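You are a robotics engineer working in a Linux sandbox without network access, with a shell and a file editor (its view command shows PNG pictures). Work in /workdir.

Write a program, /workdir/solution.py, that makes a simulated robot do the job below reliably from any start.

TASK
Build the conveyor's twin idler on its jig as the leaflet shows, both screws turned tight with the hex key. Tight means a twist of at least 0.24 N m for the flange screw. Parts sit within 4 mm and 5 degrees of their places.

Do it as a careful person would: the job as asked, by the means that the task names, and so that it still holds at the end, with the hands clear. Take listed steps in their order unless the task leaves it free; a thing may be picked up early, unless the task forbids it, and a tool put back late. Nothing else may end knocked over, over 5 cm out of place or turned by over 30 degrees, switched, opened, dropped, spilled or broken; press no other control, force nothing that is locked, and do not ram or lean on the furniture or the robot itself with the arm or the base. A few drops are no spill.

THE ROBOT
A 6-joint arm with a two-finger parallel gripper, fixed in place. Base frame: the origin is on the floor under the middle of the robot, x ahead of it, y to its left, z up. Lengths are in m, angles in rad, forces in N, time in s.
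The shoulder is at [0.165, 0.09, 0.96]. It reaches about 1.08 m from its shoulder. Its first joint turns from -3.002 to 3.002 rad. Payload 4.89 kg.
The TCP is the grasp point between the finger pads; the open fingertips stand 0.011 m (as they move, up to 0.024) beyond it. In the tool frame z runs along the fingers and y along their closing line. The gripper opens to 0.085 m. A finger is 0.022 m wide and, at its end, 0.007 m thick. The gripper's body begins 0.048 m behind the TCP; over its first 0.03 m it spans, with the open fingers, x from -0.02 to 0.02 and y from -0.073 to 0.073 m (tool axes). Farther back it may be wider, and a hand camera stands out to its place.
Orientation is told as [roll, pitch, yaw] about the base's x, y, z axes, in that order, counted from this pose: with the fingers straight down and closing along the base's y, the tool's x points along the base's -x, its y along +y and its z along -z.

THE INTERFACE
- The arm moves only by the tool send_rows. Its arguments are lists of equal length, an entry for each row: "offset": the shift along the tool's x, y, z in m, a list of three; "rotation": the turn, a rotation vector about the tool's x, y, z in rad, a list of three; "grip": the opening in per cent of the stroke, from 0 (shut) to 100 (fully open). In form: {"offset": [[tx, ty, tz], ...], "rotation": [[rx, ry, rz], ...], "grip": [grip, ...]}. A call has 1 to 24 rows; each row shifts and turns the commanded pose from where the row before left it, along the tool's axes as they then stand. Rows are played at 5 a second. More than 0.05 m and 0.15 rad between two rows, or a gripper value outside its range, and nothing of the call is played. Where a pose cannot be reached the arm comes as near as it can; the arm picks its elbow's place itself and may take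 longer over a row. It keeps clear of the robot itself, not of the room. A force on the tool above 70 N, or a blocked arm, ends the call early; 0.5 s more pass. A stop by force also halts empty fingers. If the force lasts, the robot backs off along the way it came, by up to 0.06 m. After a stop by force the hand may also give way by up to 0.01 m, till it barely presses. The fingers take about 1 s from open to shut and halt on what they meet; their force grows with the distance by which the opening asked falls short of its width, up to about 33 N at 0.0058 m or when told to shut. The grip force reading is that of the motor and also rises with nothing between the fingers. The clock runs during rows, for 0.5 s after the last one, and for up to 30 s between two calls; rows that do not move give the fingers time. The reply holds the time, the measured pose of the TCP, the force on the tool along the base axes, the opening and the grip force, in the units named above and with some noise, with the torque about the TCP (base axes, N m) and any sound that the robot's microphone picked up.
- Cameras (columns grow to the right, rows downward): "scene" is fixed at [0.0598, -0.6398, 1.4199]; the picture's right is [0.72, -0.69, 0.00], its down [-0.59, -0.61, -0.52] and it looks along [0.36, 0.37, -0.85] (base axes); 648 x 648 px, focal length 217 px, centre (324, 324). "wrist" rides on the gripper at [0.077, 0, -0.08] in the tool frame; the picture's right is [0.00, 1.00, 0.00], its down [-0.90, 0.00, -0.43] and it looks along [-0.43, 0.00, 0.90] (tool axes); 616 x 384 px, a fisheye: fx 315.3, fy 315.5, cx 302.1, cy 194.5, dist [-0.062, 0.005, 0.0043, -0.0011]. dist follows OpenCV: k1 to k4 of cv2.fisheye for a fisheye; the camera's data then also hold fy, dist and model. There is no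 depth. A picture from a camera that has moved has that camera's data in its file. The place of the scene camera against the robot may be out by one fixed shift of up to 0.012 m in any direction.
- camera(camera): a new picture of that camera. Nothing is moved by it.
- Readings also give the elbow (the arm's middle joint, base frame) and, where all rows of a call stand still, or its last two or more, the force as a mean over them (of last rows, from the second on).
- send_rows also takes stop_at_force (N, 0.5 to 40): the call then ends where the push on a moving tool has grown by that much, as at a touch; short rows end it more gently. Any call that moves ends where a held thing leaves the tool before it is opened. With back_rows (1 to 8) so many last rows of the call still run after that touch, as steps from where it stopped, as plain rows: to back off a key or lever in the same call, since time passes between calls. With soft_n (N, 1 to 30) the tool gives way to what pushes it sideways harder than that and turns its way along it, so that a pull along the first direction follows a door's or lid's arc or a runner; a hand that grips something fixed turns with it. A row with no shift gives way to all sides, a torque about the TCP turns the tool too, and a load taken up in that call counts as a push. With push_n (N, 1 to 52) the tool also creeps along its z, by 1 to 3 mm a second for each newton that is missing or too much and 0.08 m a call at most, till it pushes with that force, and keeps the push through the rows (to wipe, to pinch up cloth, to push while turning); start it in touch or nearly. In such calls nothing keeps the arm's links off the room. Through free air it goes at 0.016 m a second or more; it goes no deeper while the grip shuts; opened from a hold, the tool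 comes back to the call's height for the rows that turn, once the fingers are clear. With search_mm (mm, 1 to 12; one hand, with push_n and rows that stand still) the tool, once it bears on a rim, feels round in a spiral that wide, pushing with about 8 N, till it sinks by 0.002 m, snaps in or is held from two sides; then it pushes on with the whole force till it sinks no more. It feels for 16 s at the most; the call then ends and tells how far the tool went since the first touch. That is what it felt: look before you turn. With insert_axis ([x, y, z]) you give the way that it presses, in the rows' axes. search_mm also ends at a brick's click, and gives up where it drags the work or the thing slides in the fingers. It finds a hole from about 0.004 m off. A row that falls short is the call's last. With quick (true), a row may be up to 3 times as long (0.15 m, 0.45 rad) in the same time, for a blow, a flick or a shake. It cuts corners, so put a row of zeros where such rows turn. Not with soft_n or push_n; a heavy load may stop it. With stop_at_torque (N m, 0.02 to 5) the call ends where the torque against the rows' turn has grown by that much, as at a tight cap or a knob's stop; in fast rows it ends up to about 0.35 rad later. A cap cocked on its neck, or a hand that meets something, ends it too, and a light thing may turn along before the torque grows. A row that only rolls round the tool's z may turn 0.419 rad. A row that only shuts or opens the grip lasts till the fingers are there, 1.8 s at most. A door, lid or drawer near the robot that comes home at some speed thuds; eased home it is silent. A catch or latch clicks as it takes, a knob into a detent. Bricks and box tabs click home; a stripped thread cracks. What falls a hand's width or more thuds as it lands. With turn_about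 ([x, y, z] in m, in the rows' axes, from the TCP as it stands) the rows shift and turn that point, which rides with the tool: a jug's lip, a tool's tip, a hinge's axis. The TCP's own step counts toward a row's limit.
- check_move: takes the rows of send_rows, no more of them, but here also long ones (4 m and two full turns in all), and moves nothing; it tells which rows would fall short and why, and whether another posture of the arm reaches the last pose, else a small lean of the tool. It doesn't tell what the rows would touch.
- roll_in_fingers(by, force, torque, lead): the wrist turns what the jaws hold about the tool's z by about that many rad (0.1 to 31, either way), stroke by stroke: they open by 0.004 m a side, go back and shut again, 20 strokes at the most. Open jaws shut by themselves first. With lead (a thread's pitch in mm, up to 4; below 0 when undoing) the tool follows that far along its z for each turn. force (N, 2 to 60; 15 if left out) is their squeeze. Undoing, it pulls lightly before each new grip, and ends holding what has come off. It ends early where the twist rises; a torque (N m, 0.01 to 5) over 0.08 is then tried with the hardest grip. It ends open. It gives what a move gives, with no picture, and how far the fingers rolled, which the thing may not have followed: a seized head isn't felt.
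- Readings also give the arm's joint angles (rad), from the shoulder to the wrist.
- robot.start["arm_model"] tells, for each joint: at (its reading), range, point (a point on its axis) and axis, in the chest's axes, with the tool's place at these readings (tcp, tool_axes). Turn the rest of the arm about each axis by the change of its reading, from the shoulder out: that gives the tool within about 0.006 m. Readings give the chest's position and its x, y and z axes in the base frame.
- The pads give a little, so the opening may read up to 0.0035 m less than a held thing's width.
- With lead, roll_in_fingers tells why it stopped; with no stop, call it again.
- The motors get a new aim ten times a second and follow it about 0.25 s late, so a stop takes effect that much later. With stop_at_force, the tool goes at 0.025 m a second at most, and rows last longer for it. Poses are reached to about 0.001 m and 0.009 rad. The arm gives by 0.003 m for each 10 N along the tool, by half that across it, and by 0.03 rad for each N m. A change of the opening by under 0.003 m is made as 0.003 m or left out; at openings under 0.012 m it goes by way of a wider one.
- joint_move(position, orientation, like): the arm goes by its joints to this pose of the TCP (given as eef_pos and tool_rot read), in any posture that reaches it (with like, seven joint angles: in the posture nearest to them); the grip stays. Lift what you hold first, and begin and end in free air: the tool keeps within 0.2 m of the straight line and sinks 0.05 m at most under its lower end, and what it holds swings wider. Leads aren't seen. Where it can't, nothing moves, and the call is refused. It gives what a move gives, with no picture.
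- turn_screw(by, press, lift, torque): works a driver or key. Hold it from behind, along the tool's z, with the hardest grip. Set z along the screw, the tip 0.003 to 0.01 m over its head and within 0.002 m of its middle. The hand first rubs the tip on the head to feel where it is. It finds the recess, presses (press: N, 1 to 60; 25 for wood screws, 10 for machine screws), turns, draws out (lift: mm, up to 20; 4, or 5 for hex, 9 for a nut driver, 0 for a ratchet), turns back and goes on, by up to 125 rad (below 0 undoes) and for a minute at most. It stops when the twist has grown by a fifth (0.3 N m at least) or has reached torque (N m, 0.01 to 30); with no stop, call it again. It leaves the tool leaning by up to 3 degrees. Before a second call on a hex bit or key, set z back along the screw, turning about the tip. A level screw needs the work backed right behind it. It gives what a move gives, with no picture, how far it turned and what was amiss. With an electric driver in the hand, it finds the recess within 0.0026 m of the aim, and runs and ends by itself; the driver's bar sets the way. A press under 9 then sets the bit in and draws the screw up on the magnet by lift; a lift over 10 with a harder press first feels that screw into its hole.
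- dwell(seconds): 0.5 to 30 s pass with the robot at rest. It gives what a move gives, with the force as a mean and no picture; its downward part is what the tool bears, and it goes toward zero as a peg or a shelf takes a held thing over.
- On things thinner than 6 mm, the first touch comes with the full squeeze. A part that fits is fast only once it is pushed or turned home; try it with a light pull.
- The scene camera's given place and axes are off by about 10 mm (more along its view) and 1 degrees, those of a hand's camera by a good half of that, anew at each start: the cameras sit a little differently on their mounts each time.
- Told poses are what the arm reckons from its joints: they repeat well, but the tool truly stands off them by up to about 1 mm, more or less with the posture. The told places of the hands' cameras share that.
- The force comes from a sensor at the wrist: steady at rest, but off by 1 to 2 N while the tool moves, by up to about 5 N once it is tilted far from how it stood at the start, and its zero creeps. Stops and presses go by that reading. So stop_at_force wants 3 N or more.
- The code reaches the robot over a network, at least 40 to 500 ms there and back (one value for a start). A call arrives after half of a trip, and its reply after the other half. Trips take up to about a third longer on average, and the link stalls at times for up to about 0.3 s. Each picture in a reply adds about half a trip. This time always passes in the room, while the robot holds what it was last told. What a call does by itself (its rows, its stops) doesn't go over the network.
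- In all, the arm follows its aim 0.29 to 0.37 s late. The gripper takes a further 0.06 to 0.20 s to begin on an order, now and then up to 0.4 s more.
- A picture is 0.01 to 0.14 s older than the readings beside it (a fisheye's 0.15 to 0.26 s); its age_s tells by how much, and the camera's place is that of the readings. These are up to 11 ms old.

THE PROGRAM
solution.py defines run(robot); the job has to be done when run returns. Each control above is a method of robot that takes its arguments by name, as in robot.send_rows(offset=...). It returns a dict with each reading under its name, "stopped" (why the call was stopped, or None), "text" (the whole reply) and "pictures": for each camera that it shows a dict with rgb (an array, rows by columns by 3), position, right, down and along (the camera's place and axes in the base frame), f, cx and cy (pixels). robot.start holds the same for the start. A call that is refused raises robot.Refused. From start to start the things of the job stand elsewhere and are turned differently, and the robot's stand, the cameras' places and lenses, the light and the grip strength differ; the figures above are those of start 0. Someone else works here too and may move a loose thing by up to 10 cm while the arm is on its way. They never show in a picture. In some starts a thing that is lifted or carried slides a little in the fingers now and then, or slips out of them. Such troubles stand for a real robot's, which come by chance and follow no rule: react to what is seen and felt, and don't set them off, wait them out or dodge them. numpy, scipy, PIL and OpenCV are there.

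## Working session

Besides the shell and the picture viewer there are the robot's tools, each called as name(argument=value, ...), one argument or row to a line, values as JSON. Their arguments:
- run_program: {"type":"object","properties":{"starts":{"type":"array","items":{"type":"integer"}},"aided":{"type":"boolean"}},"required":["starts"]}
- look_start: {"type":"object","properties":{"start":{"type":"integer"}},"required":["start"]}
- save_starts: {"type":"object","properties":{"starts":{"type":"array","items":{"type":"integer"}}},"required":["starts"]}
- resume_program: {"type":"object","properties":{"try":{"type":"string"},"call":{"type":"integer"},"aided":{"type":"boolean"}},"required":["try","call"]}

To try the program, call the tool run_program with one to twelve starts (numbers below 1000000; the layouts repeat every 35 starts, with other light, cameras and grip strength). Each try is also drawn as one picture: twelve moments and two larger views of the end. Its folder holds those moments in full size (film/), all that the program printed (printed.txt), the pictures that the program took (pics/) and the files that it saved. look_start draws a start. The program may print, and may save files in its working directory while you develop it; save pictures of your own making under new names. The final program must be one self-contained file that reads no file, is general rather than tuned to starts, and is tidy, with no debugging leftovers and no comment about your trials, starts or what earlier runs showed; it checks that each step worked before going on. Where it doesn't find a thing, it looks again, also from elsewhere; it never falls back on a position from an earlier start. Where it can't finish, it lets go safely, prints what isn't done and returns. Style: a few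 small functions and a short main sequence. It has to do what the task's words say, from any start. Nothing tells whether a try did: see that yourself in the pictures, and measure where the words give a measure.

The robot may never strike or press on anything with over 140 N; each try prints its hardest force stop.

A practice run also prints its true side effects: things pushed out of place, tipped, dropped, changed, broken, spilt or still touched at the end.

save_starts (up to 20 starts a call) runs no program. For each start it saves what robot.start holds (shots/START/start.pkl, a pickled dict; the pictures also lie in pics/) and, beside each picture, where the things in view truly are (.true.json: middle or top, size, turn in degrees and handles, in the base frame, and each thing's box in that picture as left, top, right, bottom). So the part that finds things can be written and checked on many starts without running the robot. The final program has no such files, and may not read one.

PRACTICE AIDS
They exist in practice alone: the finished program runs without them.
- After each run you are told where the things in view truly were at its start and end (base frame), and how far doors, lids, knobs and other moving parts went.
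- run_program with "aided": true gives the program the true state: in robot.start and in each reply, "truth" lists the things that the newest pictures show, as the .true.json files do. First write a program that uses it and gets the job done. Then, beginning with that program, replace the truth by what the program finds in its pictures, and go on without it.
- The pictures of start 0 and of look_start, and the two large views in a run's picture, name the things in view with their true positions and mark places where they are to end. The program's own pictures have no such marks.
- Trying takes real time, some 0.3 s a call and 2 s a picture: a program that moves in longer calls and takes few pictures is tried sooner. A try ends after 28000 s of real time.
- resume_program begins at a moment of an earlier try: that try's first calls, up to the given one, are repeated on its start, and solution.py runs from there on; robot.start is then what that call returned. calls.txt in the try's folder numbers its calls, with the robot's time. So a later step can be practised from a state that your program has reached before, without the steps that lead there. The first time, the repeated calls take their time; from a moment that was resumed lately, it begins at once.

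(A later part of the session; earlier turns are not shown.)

```bash
cd /workdir
head -12 runs/019_start0/events.txt | cut -c1-260; for s in 1 2 3 4 5 6 7; do echo == $s; grep -E "TRUE|!!|SOUND|SEARCH|insert|tighten" runs/019_start$s/events.txt | awk '/insert|tighten/{h=$0; n=0; next} /TRUE/{n++; if(n==1 && h !~ /tighten/ && 0) next} {print}' | grep -vE "TRUE in hand err \[ *-?[01]\.[0-9]? +-?[01]\.[0-9]? +-?[01]\.[0-9]? *\] tilt [0-2] " | cut -c1-150 | sed 's/  */ /g' | head -24; done
```

```text
    2.1 #3  survey 
   74.8 #62  take_stock 
   74.8 #62   -> bea[-106   47   13]0.75 bea[-280 -110    9]0.74 lon[333  31  11]0.81 lon[ -79 -136   10]0.78 pul[295 152   7]0.77 pul[-70 122   7]0.76 pul[150 -23  12]0.74 sho[150 -99  10]0.68 pul[323 -29   7]0.68 sho[67 84  4]0.67 pul[   0 -117    6]0.66 pul
   74.8 #62  pick 
   74.8 #62   reach_for 
  104.5 #64    !! Setback('the arm was stopped: stopped in row 9: the force on the tool passed its limit at 88 N (the readings are from after the stop); the commanded pose is now the measured one') tcp[-14.2   8.9  99.6] F[2.4, -1.8, -0.7] w38.9
  104.5 #64   !! Setback('the arm was stopped: stopped in row 9: the force on the tool passed its limit at 88 N (the readings are from after the stop); the commanded pose is now the measured one') tcp[-14.2   8.9  99.6] F[2.4, -1.8, -0.7] w38.9
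  108.1 #66  survey 
  184.0 #129  take_stock 
  184.0 #129   -> bea[-106   47   13]0.75 bea[-280 -110   10]0.75 lon[333  31  10]0.80 pul[295 152   7]0.78 lon[ -79 -136   10]0.78 pul[-70 122   6]0.77 pul[150 -23  12]0.75 pul[323 -29   7]0.70 sho[150 -99  10]0.68 sho[67 84  4]0.66 pul[   0 -117    6]0.66 pu
  184.0 #129  pick 
  184.0 #129   reach_for 
== 1
 120.6 #79 TRUE in hand err [-0.6 -0.4 2.1] tilt 0 (thought 0) z 44
 152.7 #98 TRUE in hand err [ 0.6 0.9 13.7] tilt 0 (thought 0) z 69
 183.9 #117 TRUE in hand err [-0.4 1.2 13.7] tilt 0 (thought 0) z 69
 211.1 #134 TRUE in hand err [-2. 0.1 36.6] tilt 0 (thought 0) z 106
 239.4 #151 TRUE in hand err [-1.8 0.9 36.2] tilt 0 (thought 0) z 106
 278.7 #177 TRUE in hand err [-0.5 0.7 0.7] tilt 13 (thought 14) z 62
 322.4 #203 TRUE in hand err [-1.4 -0.2 12.6] tilt 0 (thought 0) z 105
 347.3 #219 TRUE in hand err [-1. -1.6 14.8] tilt 0 (thought 0) z 106
 384.2 #244 TRUE in hand err [-0.8 0.3 -0.6] tilt 13 (thought 13) z 63
 627.6 #361 TRUE in hand err [ 0.5 -1.1 2.6] tilt 0 (thought 0) z 244
 639.7 #367 TRUE in hand err [ 0.8 -0.6 6.8] tilt 0 (thought 0) z 247
 664.2 #380 TRUE in hand err [0.5 1.1 8.2] tilt 1 (thought 0) z 259
 666.3 #381 TRUE in hand err [-0.8 -0.6 8.1] tilt 1 (thought 0) z 252
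 680.8 #387 TRUE in hand err [ 1.1 -0.6 7.6] tilt 1 (thought 1) z 253
 695.6 #395 TRUE in hand err [-0.4 -1.7 13.8] tilt 2 (thought 0) z 256
 698.4 #396 TRUE in hand err [-3.6 4.8 18.8] tilt 9 (thought 0) z 256
 702.5 #398 TRUE in hand err [-4.7 4.3 14.6] tilt 8 (thought 0) z 251
 704.1 #399 TRUE in hand err [-1.5 4.6 14.4] tilt 6 (thought 0) z 250
 707.8 #400 TRUE in hand err [-0.9 5.7 20.8] tilt 8 (thought 0) z 257
 708.9 #401 TRUE in hand err [-1. 6.6 23.4] tilt 8 (thought 0) z 259
 710.0 #402 TRUE in hand err [ 5.2 3.6 23.8] tilt 8 (thought 0) z 260
 714.4 #404 TRUE in hand err [ 5.7 4.5 14.6] tilt 8 (thought 0) z 250
 716.4 #405 TRUE in hand err [ 6.8 -7.8 9. ] tilt 11 (thought 0) z 244
 720.6 #406 TRUE in hand err [ 6.2 -5.7 15.8] tilt 9 (thought 0) z 251
== 2
 159.1 #85 TRUE in hand err [ 0.8 0.1 -1. ] tilt 4 (thought 4) z 62
 197.2 #103 !! Setback('the pulley is not where it was') tcp[287.6 143.3 58.6] F[-0.1, 0.9, 0.3] w51.5
 197.2 #103 !! Setback('the pulley is not where it was') tcp[287.6 143.3 58.6] F[-0.1, 0.9, 0.3] w51.5
 338.0 #180 TRUE in hand err [-0.3 -0.4 14.5] tilt 0 (thought 0) z 71
 379.4 #200 TRUE in hand err [ 0.4 -1.5 14. ] tilt 0 (thought 0) z 69
 415.9 #218 TRUE in hand err [-0.2 -0.6 35.3] tilt 0 (thought 0) z 104
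 451.4 #235 TRUE in hand err [ 0.5 -0.1 37.3] tilt 0 (thought 0) z 106
 556.1 #288 TRUE in hand err [ 0.3 -0.3 14.8] tilt 0 (thought 0) z 106
 619.6 #321 TRUE in hand err [-0.3 -0.3 14.7] tilt 0 (thought 0) z 106
 727.2 #378 TRUE in hand err [ 0.2 0.1 -0.5] tilt 5 (thought 5) z 65
== 3
 101.2 #69 TRUE in hand err [ 0.6 -0.1 -0.2] tilt 3 (thought 3) z 63
 154.0 #94 TRUE in hand err [ 0.4 0.1 14.9] tilt 0 (thought 0) z 71
 184.0 #113 TRUE in hand err [-0. -0. 14.8] tilt 0 (thought 0) z 70
 212.2 #130 TRUE in hand err [ 1.2 -0.8 33.2] tilt 0 (thought 1) z 104
 262.9 #163 TRUE in hand err [-0.3 -0.4 37.1] tilt 0 (thought 0) z 106
 346.2 #216 TRUE in hand err [ 0.5 0.4 15.3] tilt 0 (thought 0) z 107
 373.4 #233 TRUE in hand err [ 1. 0.3 13.7] tilt 0 (thought 0) z 106
 531.4 #322 TRUE in hand err [-178.7 -55. -7.5] tilt 0 (thought 0) z 141
 533.0 #323 !! Setback('the arm was stopped: stopped in row 2: the held thing left the tool; the commanded pose is now the measured one') tcp[-180.
== 4
 142.0 #91 TRUE in hand err [ 0.2 -1. 118.9] tilt 0 (thought 0) z 141
 144.0 #92 !! Setback('the arm was stopped: stopped in row 3: the held thing left the tool; the commanded pose is now the measured one') tcp[ 36.9
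 249.2 #169 TRUE in hand err [-0.2 -0.8 13.8] tilt 0 (thought 0) z 70
 279.7 #187 TRUE in hand err [-0.9 -0.6 14. ] tilt 0 (thought 0) z 69
 308.5 #204 TRUE in hand err [-0.1 -1.5 35.3] tilt 0 (thought 0) z 104
 328.9 #219 !! Setback('no part to take was found in a place where the hand has room') tcp[80.1 10.2 68.1] F[2.4, -0.1, -0.3] w35.7
 328.9 #219 !! Setback('no part to take was found in a place where the hand has room') tcp[80.1 10.2 68.1] F[2.4, -0.1, -0.3] w35.7
 433.8 #294 TRUE in hand err [-2.5 -0.8 35.2] tilt 0 (thought 0) z 105
 440.5 #300 !! Setback('the pulley is not where it was') tcp[189.4 153.4 58.9] F[0.2, 0.1, 0.5] w51.7
 440.5 #300 !! Setback('the pulley is not where it was') tcp[189.4 153.4 58.9] F[0.2, 0.1, 0.5] w51.7
 603.8 #414 TRUE in hand err [-0.5 -0.7 14.9] tilt 0 (thought 0) z 106
 628.2 #430 TRUE in hand err [-1. -0.6 14.7] tilt 0 (thought 0) z 106
 637.8 #438 TRUE in hand err [-1.4 -0.8 0.2] tilt 14 (thought 16) z 61
 639.6 #439 TRUE in hand err [-0.9 0.1 1.4] tilt 14 (thought 16) z 141
 791.4 #518 TRUE in hand err [-2.6 9.1 60.7] tilt 3 (thought 0) z 140
 792.6 #519 !! Setback('the arm was stopped: stopped in row 2: the held thing left the tool; the commanded pose is now the measured one') tcp[-180.
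== 5
 116.7 #73 TRUE in hand err [ 0.2 -0.4 0.5] tilt 3 (thought 3) z 63
 176.8 #102 TRUE in hand err [ 0.7 -0.3 14. ] tilt 0 (thought 0) z 70
 208.6 #120 TRUE in hand err [-0.5 0.1 13.5] tilt 0 (thought 0) z 69
 238.7 #137 TRUE in hand err [ 0.6 0.2 34.2] tilt 0 (thought 0) z 104
 253.3 #149 TRUE in hand err [-4.6 0.1 1.2] tilt 24 (thought 24) z 60
 258.0 #151 TRUE in hand err [-4.4 -0.2 2.2] tilt 0 (thought 0) z 148
 264.9 #156 TRUE in hand err [-3.4 0.2 0.4] tilt 40 (thought 0) z 135
 267.8 #157 SEARCH from tcp[ 36. 0.4 134.6] F[0.6, 0.0, 0.5] w23.9
 275.3 #159 SEARCH from tcp[ 35.7 0.3 134. ] F[0.3, -0.1, 0.7] w23.9
 283.2 #161 SEARCH from tcp[ 35.3 0.5 133.8] F[0.5, 0.3, 0.4] w23.6
 291.0 #163 SEARCH from tcp[ 35.1 0.7 133.8] F[0.7, 0.1, 0.4] w23.6
 297.4 #164 !! Setback('the short spacer does not go into its place') tcp[ 34.7 1. 133.7] F[0.2, 0.7, 0.4] w23.6
 305.7 #170 TRUE in hand err [ 1.7 -0.1 6.9] tilt 0 (thought 0) z 31
 423.6 #250 TRUE in hand err [-0. -0.8 36.9] tilt 0 (thought 0) z 106
 467.0 #277 TRUE in hand err [0.3 0.1 7. ] tilt 1 (thought 0) z 59
 485.0 #286 SEARCH from tcp[35.8 -0.1 84.5] F[0.1, -0.1, 0.9] w34.4
 485.0 #286 TRUE in hand err [0.5 0.3 5.4] tilt 0 (thought 1) z 84
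 492.8 #288 SEARCH from tcp[35.3 -0.1 83.6] F[0.3, -0.3, 0.6] w34.4
 499.3 #290 SEARCH from tcp[36.5 -0.1 83.1] F[0.1, -0.1, 0.6] w34.4
 507.0 #292 SEARCH from tcp[35.5 -0.2 82.6] F[0.6, 0.1, 0.0] w34.4
 507.0 #292 TRUE in hand err [2.1 0.1 3.6] tilt 0 (thought 1) z 82
 513.5 #293 !! Setback('the pulley does not go into its place') tcp[36.3 -1.5 81.8] F[0.4, 1.4, 0.0] w33.7
 516.0 #295 TRUE in hand err [ 2.2 -0. 7.3] tilt 1 (thought 0) z 81
 662.9 #394 TRUE in hand err [-0. -0.5 14.8] tilt 0 (thought 0) z 106
== 6
 117.7 #71 TRUE in hand err [0.5 0.5 1.8] tilt 4 (thought 4) z 65
 138.4 #80 TRUE in hand err [-3.6 0.8 30. ] tilt 0 (thought 0) z 74
 173.1 #97 TRUE in hand err [ 0.2 0.6 13.6] tilt 0 (thought 0) z 69
 208.9 #116 TRUE in hand err [ 0.5 0.6 15.5] tilt 0 (thought 0) z 70
 238.6 #133 TRUE in hand err [ 0.3 1.4 36.4] tilt 0 (thought 1) z 106
 250.8 #141 TRUE in hand err [-0.3 0.8 0.2] tilt 24 (thought 22) z 65
 254.4 #144 TRUE in hand err [0.2 0.6 1. ] tilt 3 (thought 0) z 102
 291.8 #164 TRUE in hand err [-0.2 0.7 36.3] tilt 0 (thought 0) z 105
 298.8 #170 !! Setback('the pulley is not where it was') tcp[-176. -129. 57.9] F[-1.2, -0.3, 0.7] w51.1
 298.8 #170 !! Setback('the pulley is not where it was') tcp[-176. -129. 57.9] F[-1.2, -0.3, 0.7] w51.1
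 438.7 #263 TRUE in hand err [-3.4 1. 2.8] tilt 1 (thought 1) z 61
 448.3 #270 TRUE in hand err [-4.2 0.5 2. ] tilt 6 (thought 0) z 140
 450.6 #271 SEARCH from tcp[ 36.4 0.8 138.6] F[-0.6, -1.4, 0.5] w33.1
 450.6 #271 TRUE in hand err [-3.5 0.9 0.7] tilt 1 (thought 0) z 79
 483.3 #287 TRUE in hand err [ 0.3 0.5 15.7] tilt 0 (thought 0) z 107
 495.8 #295 TRUE in hand err [-0.2 1.7 2.2] tilt 0 (thought 0) z 62
 508.5 #300 TRUE in hand err [ 0.3 0.6 13.8] tilt 0 (thought 0) z 107
 547.0 #324 TRUE in hand err [-0.5 1. 0.1] tilt 19 (thought 21) z 63
 550.8 #327 TRUE in hand err [-0.9 -0.2 0.4] tilt 3 (thought 0) z 143
 600.5 #355 TRUE in hand err [1.3 3. 3. ] tilt 4 (thought 0) z 58
 608.4 #361 TRUE in hand err [1.5 2.2 1.2] tilt 0 (thought 0) z 24
 628.1 #376 TRUE in hand err [ 1.6 1. 118.2] tilt 0 (thought 0) z 142
 629.6 #377 !! Setback('the arm was stopped: stopped in row 3: the held thing left the tool; the commanded pose is now the measured one') tcp[ -1. 
 719.1 #444 TRUE in hand err [-0. 0.3 2.1] tilt 1 (thought 0) z 61
== 7
 222.4 #133 TRUE in hand err [ 0.7 -0.3 14.1] tilt 0 (thought 0) z 70
 256.2 #151 TRUE in hand err [ 1.5 -0. 13.9] tilt 0 (thought 0) z 69
 285.1 #168 TRUE in hand err [ 0.8 0.5 35.4] tilt 0 (thought 0) z 105
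 302.4 #180 TRUE in hand err [ 0.4 0.3 -0.2] tilt 3 (thought 0) z 160
 338.5 #200 TRUE in hand err [ 1.2 -0.3 34. ] tilt 0 (thought 0) z 103
 401.7 #240 !! Setback('the long spacer is not where it was') tcp[ 33.1 150.9 59.3] F[0.5, -0.5, 0.7] w40.5
 401.7 #240 !! Setback('the long spacer is not where it was') tcp[ 33.1 150.9 59.3] F[0.5, -0.5, 0.7] w40.5
 511.0 #315 TRUE in hand err [ 0.9 -0.2 13.5] tilt 0 (thought 0) z 105
 522.3 #323 TRUE in hand err [ 0.9 -0.4 -0.2] tilt 26 (thought 24) z 60
 537.8 #331 TRUE in hand err [ 1.7 -0.2 11.7] tilt 0 (thought 0) z 105
 602.5 #372 TRUE in hand err [ 0.6 -0. -0.3] tilt 6 (thought 6) z 71
 686.7 #405 TRUE in hand err [ 2.1 0.5 -0.4] tilt 0 (thought 0) z 98
 741.9 #422 TRUE in hand err [ 1.1 2.3 35. ] tilt 5 (thought 0) z 153
 743.9 #423 !! Setback('the arm was stopped: stopped in row 5: the held thing left the tool; the commanded pose is now the measured one') tcp[-230.
```

```bash
cd /workdir && wc -l src/*.py dev/*.py && cat src/a_geom.py
```

```text
   128 src/a_geom.py
   183 src/b_see.py
   188 src/c_bench.py
   129 src/d_arm.py
   129 src/e_cell.py
   281 src/f_job.py
    49 dev/base.py
    69 dev/calib0.py
     8 dev/comp.py
    12 dev/crop.py
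    13 dev/data.py
    35 dev/lib.py
    19 dev/runlib.py
    10 dev/t_cal.py
    22 dev/t_cal2.py
     8 dev/t_col.py
    14 dev/t_comp.py
     7 dev/t_det.py
    20 dev/t_det2.py
    23 dev/t_det3.py
    13 dev/t_dim.py
     9 dev/t_find.py
     8 dev/t_fit.py
    14 dev/t_flat.py
     8 dev/t_flat2.py
    11 dev/t_hand.py
     7 dev/t_leaf.py
    23 dev/t_model.py
    15 dev/t_plan.py
    21 dev/t_plan2.py
     8 dev/t_settle.py
     8 dev/t_sight.py
     3 dev/t_v.py
    87 dev/tail.py
     9 dev/truth.py
    24 dev/vis.py
    27 dev/wire.py
    82 dev/x1.py
    78 dev/x2.py
    79 dev/x3.py
    19 dev/x4_body.py
    12 dev/x5_body.py
    15 dev/x6_body.py
    15 dev/x7_body.py
  1942 total
"""Builds the conveyor's twin idler on its jig, guided by the hand camera and the wrist force.

Poses are 4 x 4 matrices. Lengths are in m. Places are told in the bench frame: its origin is on the
bench top midway between the jig's shafts, x runs through the shafts, y towards the robot, z up.
"""
from collections import namedtuple
from dataclasses import dataclass
from functools import cache
from itertools import product

import cv2
import numpy as np
from scipy.optimize import least_squares
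from scipy.spatial.transform import Rotation

# ---------------------------------------------------------------------------------------- geometry

UP = np.array([0.0, 0.0, 1.0])
FINGERS_DOWN = np.diag([-1.0, 1.0, -1.0, 1.0])
RING = np.array([[np.cos(angle), np.sin(angle), 0] for angle in np.arange(12) * np.pi / 6])
RANDOM = np.random.default_rng(0)


def pose(shift=(0, 0, 0), turn=(0, 0, 0)):
    """The pose, or stack of poses, with this shift and rotation vector."""
    shift, turn = np.broadcast_arrays(np.array(shift, float), np.array(turn, float))
    result = np.tile(np.eye(4), shift.shape[:-1] + (1, 1))
    result[..., :3, :3] = Rotation.from_rotvec(turn.copy()).as_matrix()
    result[..., :3, 3] = shift
    return result


def apply(frame, points):
    return points @ np.swapaxes(frame[..., :3, :3], -1, -2) + frame[..., None, :3, 3]


def inverse(frame):
    return np.linalg.inv(frame)


def length(vectors):
    return np.linalg.norm(vectors, axis=-1)


def unit(vectors):
    return vectors / (length(vectors)[..., None] + 1e-12)


def wrap(angle):
    return (angle + np.pi) % (2 * np.pi) - np.pi


def turn_of(frame):
    return Rotation.from_matrix(frame[..., :3, :3]).as_rotvec()


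def tilt_of(frame):
    """The angle between the frame's z axis and the vertical line."""
    return np.arccos(min(1.0, abs(frame[2, 2])))


def swing(start, end):
    """The shortest rotation vector that takes one direction to another."""
    axis = np.cross(start, end)
    return unit(axis) * np.arctan2(length(axis), np.dot(start, end))


def upright(position, yaw):
    """The tool pose with the fingers straight down."""
    return pose(position, yaw * UP) @ FINGERS_DOWN


def box(x, y, z):
    """A box from its spans, as its low and its high corner."""
    return np.array([x, y, z], float).T


def box_points(corners, spacing):
    """Points over the faces of a box."""
    counts = np.ceil((corners[1] - corners[0]) / spacing).astype(int) + 1
    axes = [np.linspace(low, high, count) for low, high, count in zip(*corners, counts)]
    points = np.stack(np.meshgrid(*axes), -1).reshape(-1, 3)
    return points[np.isclose(points[:, None], corners).any((1, 2))]


def tip_reach(width):
    """How far the fingertips stand beyond the TCP at this opening."""
    return np.interp(width, [0.012, 0.025, 0.038, 0.051, 0.068, 0.085], [0.024, 0.0237, 0.0226, 0.0205, 0.0165, 0.011])


def finger_boxes(width):
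    """Both fingers and their links at this opening, in the tool frame."""
    inner, tip = width / 2, tip_reach(width)
    spans = [(0.011, (inner, inner + 0.008), (tip - 0.008, tip)),
             (0.011, (inner, inner + 0.011), (tip - 0.022, tip - 0.008)),
             (0.011, (inner, inner + 0.015), (tip - 0.038, tip - 0.022)),
             (0.019, (inner, inner + 0.032), (-0.03, tip - 0.038)),
             (0.019, (inner, inner / 2 + 0.053), (-0.048, -0.03)),
             (0.020, (0.0, 0.073), (-0.1, -0.048))]
    return [box((-x, x), sorted(side * np.array(y)), z) for x, y, z in spans for side in (1, -1)]



Solid = namedtuple("Solid", "frame corners rounding", defaults=[0.0])  # a box, widened by `rounding` in x and y


def slab(x, y, z):
    return Solid(np.eye(4), box(x, y, z))


def cylinder(radius, z, x=0.0, y=0.0):
    return Solid(np.eye(4), box((x, x), (y, y), z), radius)


def distance(solid, points):
    """How far the points are outside the solid; below zero inside it."""
    local = (points - solid.frame[:3, 3]) @ solid.frame[:3, :3]
    x, y, z = np.moveaxis(np.maximum(solid.corners[0] - local, local - solid.corners[1]), -1, 0)
    across = np.hypot(np.maximum(x, 0), np.maximum(y, 0)) + np.minimum(np.maximum(x, y), 0)
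    return np.maximum(across - solid.rounding, z)


def are_clear(points, radii, solids):
    """Whether balls with these middles and radii all keep out of the solids."""
    points = np.reshape(points, (-1, 3))
    middle = points.mean(0)
    extent = (length(points - middle) + radii).max()
    return all(distance(solid, middle) > extent or (distance(solid, points) > radii).all() for solid in solids)
```

```bash
cd /workdir && cat src/d_arm.py src/e_cell.py
```

```text
# ------------------------------------------------------------------------------------------ the arm

SHOULDER = np.array([[0.06, 0.0, 0.96]])  # where the first two joint axes meet, in the base frame
UPPER_ARM, FOREARM, STROKE = 0.425, 0.392, 0.085
Posture = namedtuple("Posture", "heading roll stretch links")


class Setback(Exception):
    """A step did not come off."""


@cache
def hand_balls(opening, closed, margin):
    """Middles and radii of balls that cover the hand, in the tool frame, with the fingers at both these widths."""
    pieces = [(box_points(box((0.05, 0.087), (-0.016, 0.016), (-0.115, -0.091)), 0.008), 0.005 + margin),
              (box_points(box((-0.05, -0.035), (-0.016, 0.016), (-0.115, -0.088)), 0.008), 0.005 + margin),
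              (np.outer(np.linspace(-0.115, -0.24, 9), UP), 0.041 + margin)]
    for width in {opening, closed}:
        for corners in finger_boxes(width):
            if corners[1, 0] < 0.015:
                corners[:, 0] += [-margin, margin]
                corners[:, 1] += margin * np.sign(corners[:, 1]) * (abs(corners[:, 1]) > opening / 2)
                pieces.append((box_points(corners, 0.005), 0.0))
            else:
                pieces.append((box_points(corners, 0.011), 0.002 + margin))
    return np.vstack([points for points, _ in pieces]), np.hstack([[radius] * len(points) for points, radius in pieces])


class Arm:
    """Moves the tool between poses in the bench frame."""

    def __init__(self, robot):
        self.robot, self.bench, self.opening, self.reply = robot, np.eye(4), STROKE, robot.start
        self.camera = Camera(robot.start["pictures"]["wrist"], self.tool)

    @property
    def tool(self):
        turn = Rotation.from_euler("xyz", self.reply["tool_rot"]).as_rotvec()
        return inverse(self.bench) @ pose(self.reply["eef_pos"], turn) @ FINGERS_DOWN

    @property
    def shoulder(self):
        return apply(inverse(self.bench), SHOULDER)[0]

    def posture(self, tool):
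        """How the arm stands at this pose, with points along its links from the wrist to the elbow."""
        shoulder, wrist = self.shoulder, tool[:3, 3] - 0.242 * tool[:3, 2]
        x, y, _ = wrist - shoulder
        heading = np.arctan2(y, x) - np.arcsin(min(1, 0.134 / np.hypot(x, y)))
        side = np.array([-np.sin(heading), np.cos(heading), 0])
        out = unit(np.cross(tool[:3, 2], side))
        joints = wrist - np.array([0 * out, 0.1 * out, 0.1 * out + 0.134 * side])
        stretch, way = length(joints[2] - shoulder), unit(joints[2] - shoulder)
        along = (UPPER_ARM ** 2 - FOREARM ** 2 + stretch ** 2) / (2 * stretch)
        elbow = shoulder + along * way + np.sqrt(max(0, UPPER_ARM ** 2 - along ** 2)) * np.cross(way, side)
        links = np.linspace(joints, np.vstack([joints[1:], elbow]), 9).reshape(-1, 3)
        return Posture(heading, np.arctan2(out @ tool[:3, 1], -out @ tool[:3, 0]), stretch, links)

    def can_stand(self, tool):
        posture = self.posture(tool)
        return 0.22 < posture.stretch < 0.81 and abs(posture.roll) < 2.98

    def can_go(self, *targets):
        """Asks the robot, which also knows where the arm would meet its own body."""
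        poses = np.vstack([self.path(start, end, 0.045) for start, end in zip((self.tool, *targets), targets)])
        rows = self.rows(poses[np.linspace(0, len(poses) - 1, min(len(poses), 25)).round().astype(int)])
        return "fall short" not in self.robot.check_move(**rows)["text"]

    def lean_and_yaw(self, tool):
        """The tool's orientation as a yaw, counted the way the wrist can roll, followed by a lean."""
        lean, posture = swing(-UP, tool[:3, 2]), self.posture(tool)
        yaw, near = turn_of(pose(turn=-lean) @ tool @ FINGERS_DOWN)[2], posture.heading - posture.roll
        return lean + (near + wrap(yaw - near)) * UP

    def path(self, start, end, step):
        first, last = (np.r_[tool[:3, 3], self.lean_and_yaw(tool)] for tool in (start, end))
        count = int(max(length((last - first)[:3]) / step, length((last - first)[3:]) / 0.14)) + 1
        ways = np.linspace(first, last, count + 1)
        return pose(ways[:, :3], ways[:, 3:] * (1 - UP)) @ pose(turn=ways[:, 3:] * UP) @ FINGERS_DOWN

    def rows(self, poses):
        steps = inverse(poses[:-1]) @ poses[1:]
        return {"offset": steps[:, :3, 3].tolist(), "rotation": turn_of(steps).tolist(),
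                "grip": [100 * self.opening / STROKE] * len(steps)}

    def send(self, poses, **options):
        """Plays the poses; tells whether something stopped the tool on its way."""
        for first in range(0, len(poses) - 1, 24):
            self.reply = self.robot.send_rows(**self.rows(poses[first:first + 25]), **options)
            if self.reply["stopped"]:
                return True
        return False

    def move(self, target, step=0.045):
        """Goes through free air and comes to rest at the target."""
        for _ in range(3):
            poses = self.path(self.tool, target, step)
            if self.send(np.vstack([poses, poses[-1:]])):
                raise Setback(f"the arm was stopped: {self.reply['stopped']}")
            miss = inverse(target) @ self.tool
            if length(miss[:3, 3]) < 0.0015 and length(turn_of(miss)) < 0.015:
                return
        if length(miss[:3, 3]) > 0.005:
            raise Setback("the arm fell short")

    def feel(self, target, step=0.002, force=6):
        """Goes slowly towards the target; tells whether it touched something."""
        return self.send(self.path(self.tool, target, step), stop_at_force=force)

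    def search(self):
        """Presses the held thing down and feels round for the hole that it is to enter."""
        self.send(np.array([self.tool] * 3), push_n=10, search_mm=5, insert_axis=(-self.tool[2, :3]).tolist())

    def roll(self, angle, step=0.41, **options):
        """Turns the tool about its own axis; tells whether something stopped it."""
        angles = np.linspace(0, angle, int(abs(angle) / step) + 2)
        return self.send(pose(turn=np.outer(angles, UP)), **options)

    def grip(self, opening):
        """Sets the fingers and gives the width that they reach."""
        self.opening = min(opening, STROKE)
        self.send(np.array([self.tool] * 2))
        return self.reply["width"]

    def look(self):
        picture = self.robot.camera(camera="wrist")["pictures"]["wrist"]
        return View(self.camera, picture["rgb"], self.tool, self.reply["width"])


# --------------------------------------------------------------------------------- finding and planning

FITS = ((0.004, 0.016, 0.0), (0.002, 0.012, 0.25), (0.0007, 0.007, 0.7))  # room round the fingers, slack, cost
LIFT, SLACK = 0.035, 0.009
SQUARE = 0.15  # a part that is held more askew than this is set down and taken again
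Grasp = namedtuple("Grasp", "part tool width opening")


def raised(tool, by):
    return pose(by * UP) @ tool


def backed(tool, height):
    """The tool drawn back along its fingers till it is at least this high."""
    return tool @ pose(max(0, height - tool[2, 3]) / tool[2, 2] * UP)


def lifted(grasp):
    return pose(LIFT * grasp.part.frame[:3, 2]) @ grasp.tool


def width_of(solid):
    return np.ptp(solid.corners[:, 1]) + 2 * solid.rounding


def yaws_of(solid):
    """The turns about its axis that leave the solid as it is."""
    return np.linspace(0, 2 * np.pi, 48 if solid.rounding else 2, endpoint=False)


def holds(part, solid, shoulder):
    """All ways to hold the part by this solid, as (cost, room, grasp). Deep, roomy and straight holds are cheap."""
    height, width, centre = part.kind.height, width_of(solid), solid.corners.mean(0)
    pitches = [0.0] if part.kind.model is None else np.linspace(-0.9, 0.9, 19)
    gaps = [gap for gap in (0.0007, 0.0025, 0.0045, 0.007) if gap < height - 0.004]
    yaw, pitch, gap = np.array(list(product(yaws_of(solid), pitches, gaps))).T
    corner = 0.011 * np.clip(pitch / 0.6, -1, 1)
    tip = centre + np.outer(gap + (0.011 - abs(corner)) * abs(np.sin(pitch)) - height / 2, UP)
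    tools = (part.frame @ upright(tip, yaw[:, None]) @ pose(turn=np.outer(pitch, [0, 1, 0]))
             @ pose(np.outer(corner, [1, 0, 0]) - tip_reach(width) * UP))
    costs = (abs(pitch) + 0.6 * (abs(pitch) > SQUARE) + 1.2 * (centre[0] != 0) + 2.5 * gap / height
             + 0.5 * length(tools[:, :2, 2]) - 0.1 * tools[:, :3, 0] @ unit(shoulder - part.middle))
    return [(cost + extra, room, Grasp(part, tool, width, width + slack))
            for cost, tool in zip(costs, tools) for room, slack, extra in FITS]


class Cell:
    """What is known of the bench and of the thing in the hand, and the free ways between them."""

    def __init__(self, arm):
        self.arm, self.views, self.leaflet, self.loose, self.held = arm, [], [], [], None
        self.screws = [Part(SCREW, pose(top)) for top in SCREW_TOPS]
        self.key, self.pin = Part(KEY, pose(KEY_TOP, np.pi / 2 * UP)), Part(PIN, pose(PIN_TOP))
        self.standing = [*self.screws, self.key, self.pin]

    def solids(self, without=None):
        things = [part for part in self.loose + self.standing if part is not without]
        return FIXTURES + self.leaflet + [solid for part in things for solid in part.solids]

    def has_room(self, tools, margin, *widths):
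        """Whether the arm can stand at all these poses without touching anything."""
        solids, (points, radii) = self.solids(), hand_balls(max(widths), min(widths), margin)
        return all(self.arm.can_stand(tool) and are_clear(apply(tool, points), radii, solids)
                   and are_clear(self.arm.posture(tool).links, 0.044 + 2 * margin, solids) for tool in tools)

    def can_carry(self, load, tools, margin, without=None):
        points, solids = apply(load.frame, load.kind.points), self.solids(without)
        return all(are_clear(apply(tool, points), margin, solids) for tool in tools)

    def travel(self, target):
        """Draws back, goes across at the lowest free height and comes in to the target."""
        arm = self.arm
        width = round(max(arm.opening, arm.reply["width"]), 3)
        for height in np.arange(0.06, 0.4, 0.02):
            way = arm.path(backed(arm.tool, height), backed(target, height), 0.02)
            if self.has_room(way, 0.008, width) and (not self.held or self.can_carry(self.held, way, 0.005)):
                for stop in (way[0], way[-1], target):
                    if not np.allclose(stop, arm.tool, atol=0.0015):
                        arm.move(stop)
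                return
        raise Setback("there is no free way for the arm")

    def plan_grasp(self, parts):
        """The cheapest grasp on any of these parts that has room, also on the way in and out; None if none has."""
        options = [option for part in parts for solid in part.kind.shape if solid.corners[1, 2] == 0
                   for option in holds(part, solid, self.arm.shoulder)]
        for _, margin, grasp in sorted(options, key=lambda option: option[0]):
            part, tool, width, opening = grasp
            if not self.has_room([tool], margin, opening, width + 0.001):
                continue
            way_out = [backed(lifted(grasp), height) for height in (0, 0.08, 0.1, 0.12, 0.14, 0.16)]
            if (self.has_room(way_out, margin, opening)
                    and self.can_carry(Part(part.kind, inverse(tool) @ part.frame), way_out, 0.001, part)
                    and self.arm.can_go(way_out[-1], way_out[0], tool)):
                return grasp
        return None

    def tools_for(self, goal, yaws):
        """The tool poses that put the held thing at the goal, turned by any of these yaws; the least turn first."""
        tools = goal @ pose(turn=np.outer(yaws, UP)) @ inverse(self.held.frame)
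        now = self.arm.lean_and_yaw(self.arm.tool)
        return sorted(tools, key=lambda tool: length(self.arm.lean_and_yaw(tool) - now))

    def can_let_go(self, tool, rises):
        width = round(self.arm.reply["width"], 3)
        return self.has_room([raised(tool, rise) for rise in rises], 0.004, width + SLACK, width)

    def plan_placing(self, goal, yaws):
        """The tool pose that takes the held thing nearest to its goal, and how far above the goal that is."""
        for short, tool in product(np.arange(0, 0.06, 0.003), self.tools_for(goal, yaws)):
            if self.can_let_go(tool, short + np.array([0, 0.02, 0.04])):
                return raised(tool, short), short
        raise Setback(f"there is no room for the hand to place the {self.held.kind.name}")

    def plan_parking(self):
        """A tool pose that sets the held part down on the bare bench, where it is easy to take again."""
        kind, others = self.held.kind, self.solids()[1:]
        spots = [(x, y, kind.height) for x in np.arange(-0.3, 0.31, 0.02) for y in np.arange(-0.15, 0.16, 0.02)]
        for spot in sorted(spots, key=lambda spot: np.hypot(spot[0], spot[1] - 0.13)):
            if not are_clear(np.array(spot) * (1 - UP), 0.03, others):
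                continue
            for tool in self.tools_for(pose(spot), np.arange(12) * np.pi / 6):
                points = apply(tool @ self.held.frame, kind.points)
                if (points[:, 1].max() < 0.19 and are_clear(points, 0.015, others)
                        and self.can_let_go(tool, (0.004, LIFT)) and self.arm.can_go(raised(tool, LIFT), tool)):
                    return tool
        raise Setback(f"there is no room to set the {kind.name} down")
```

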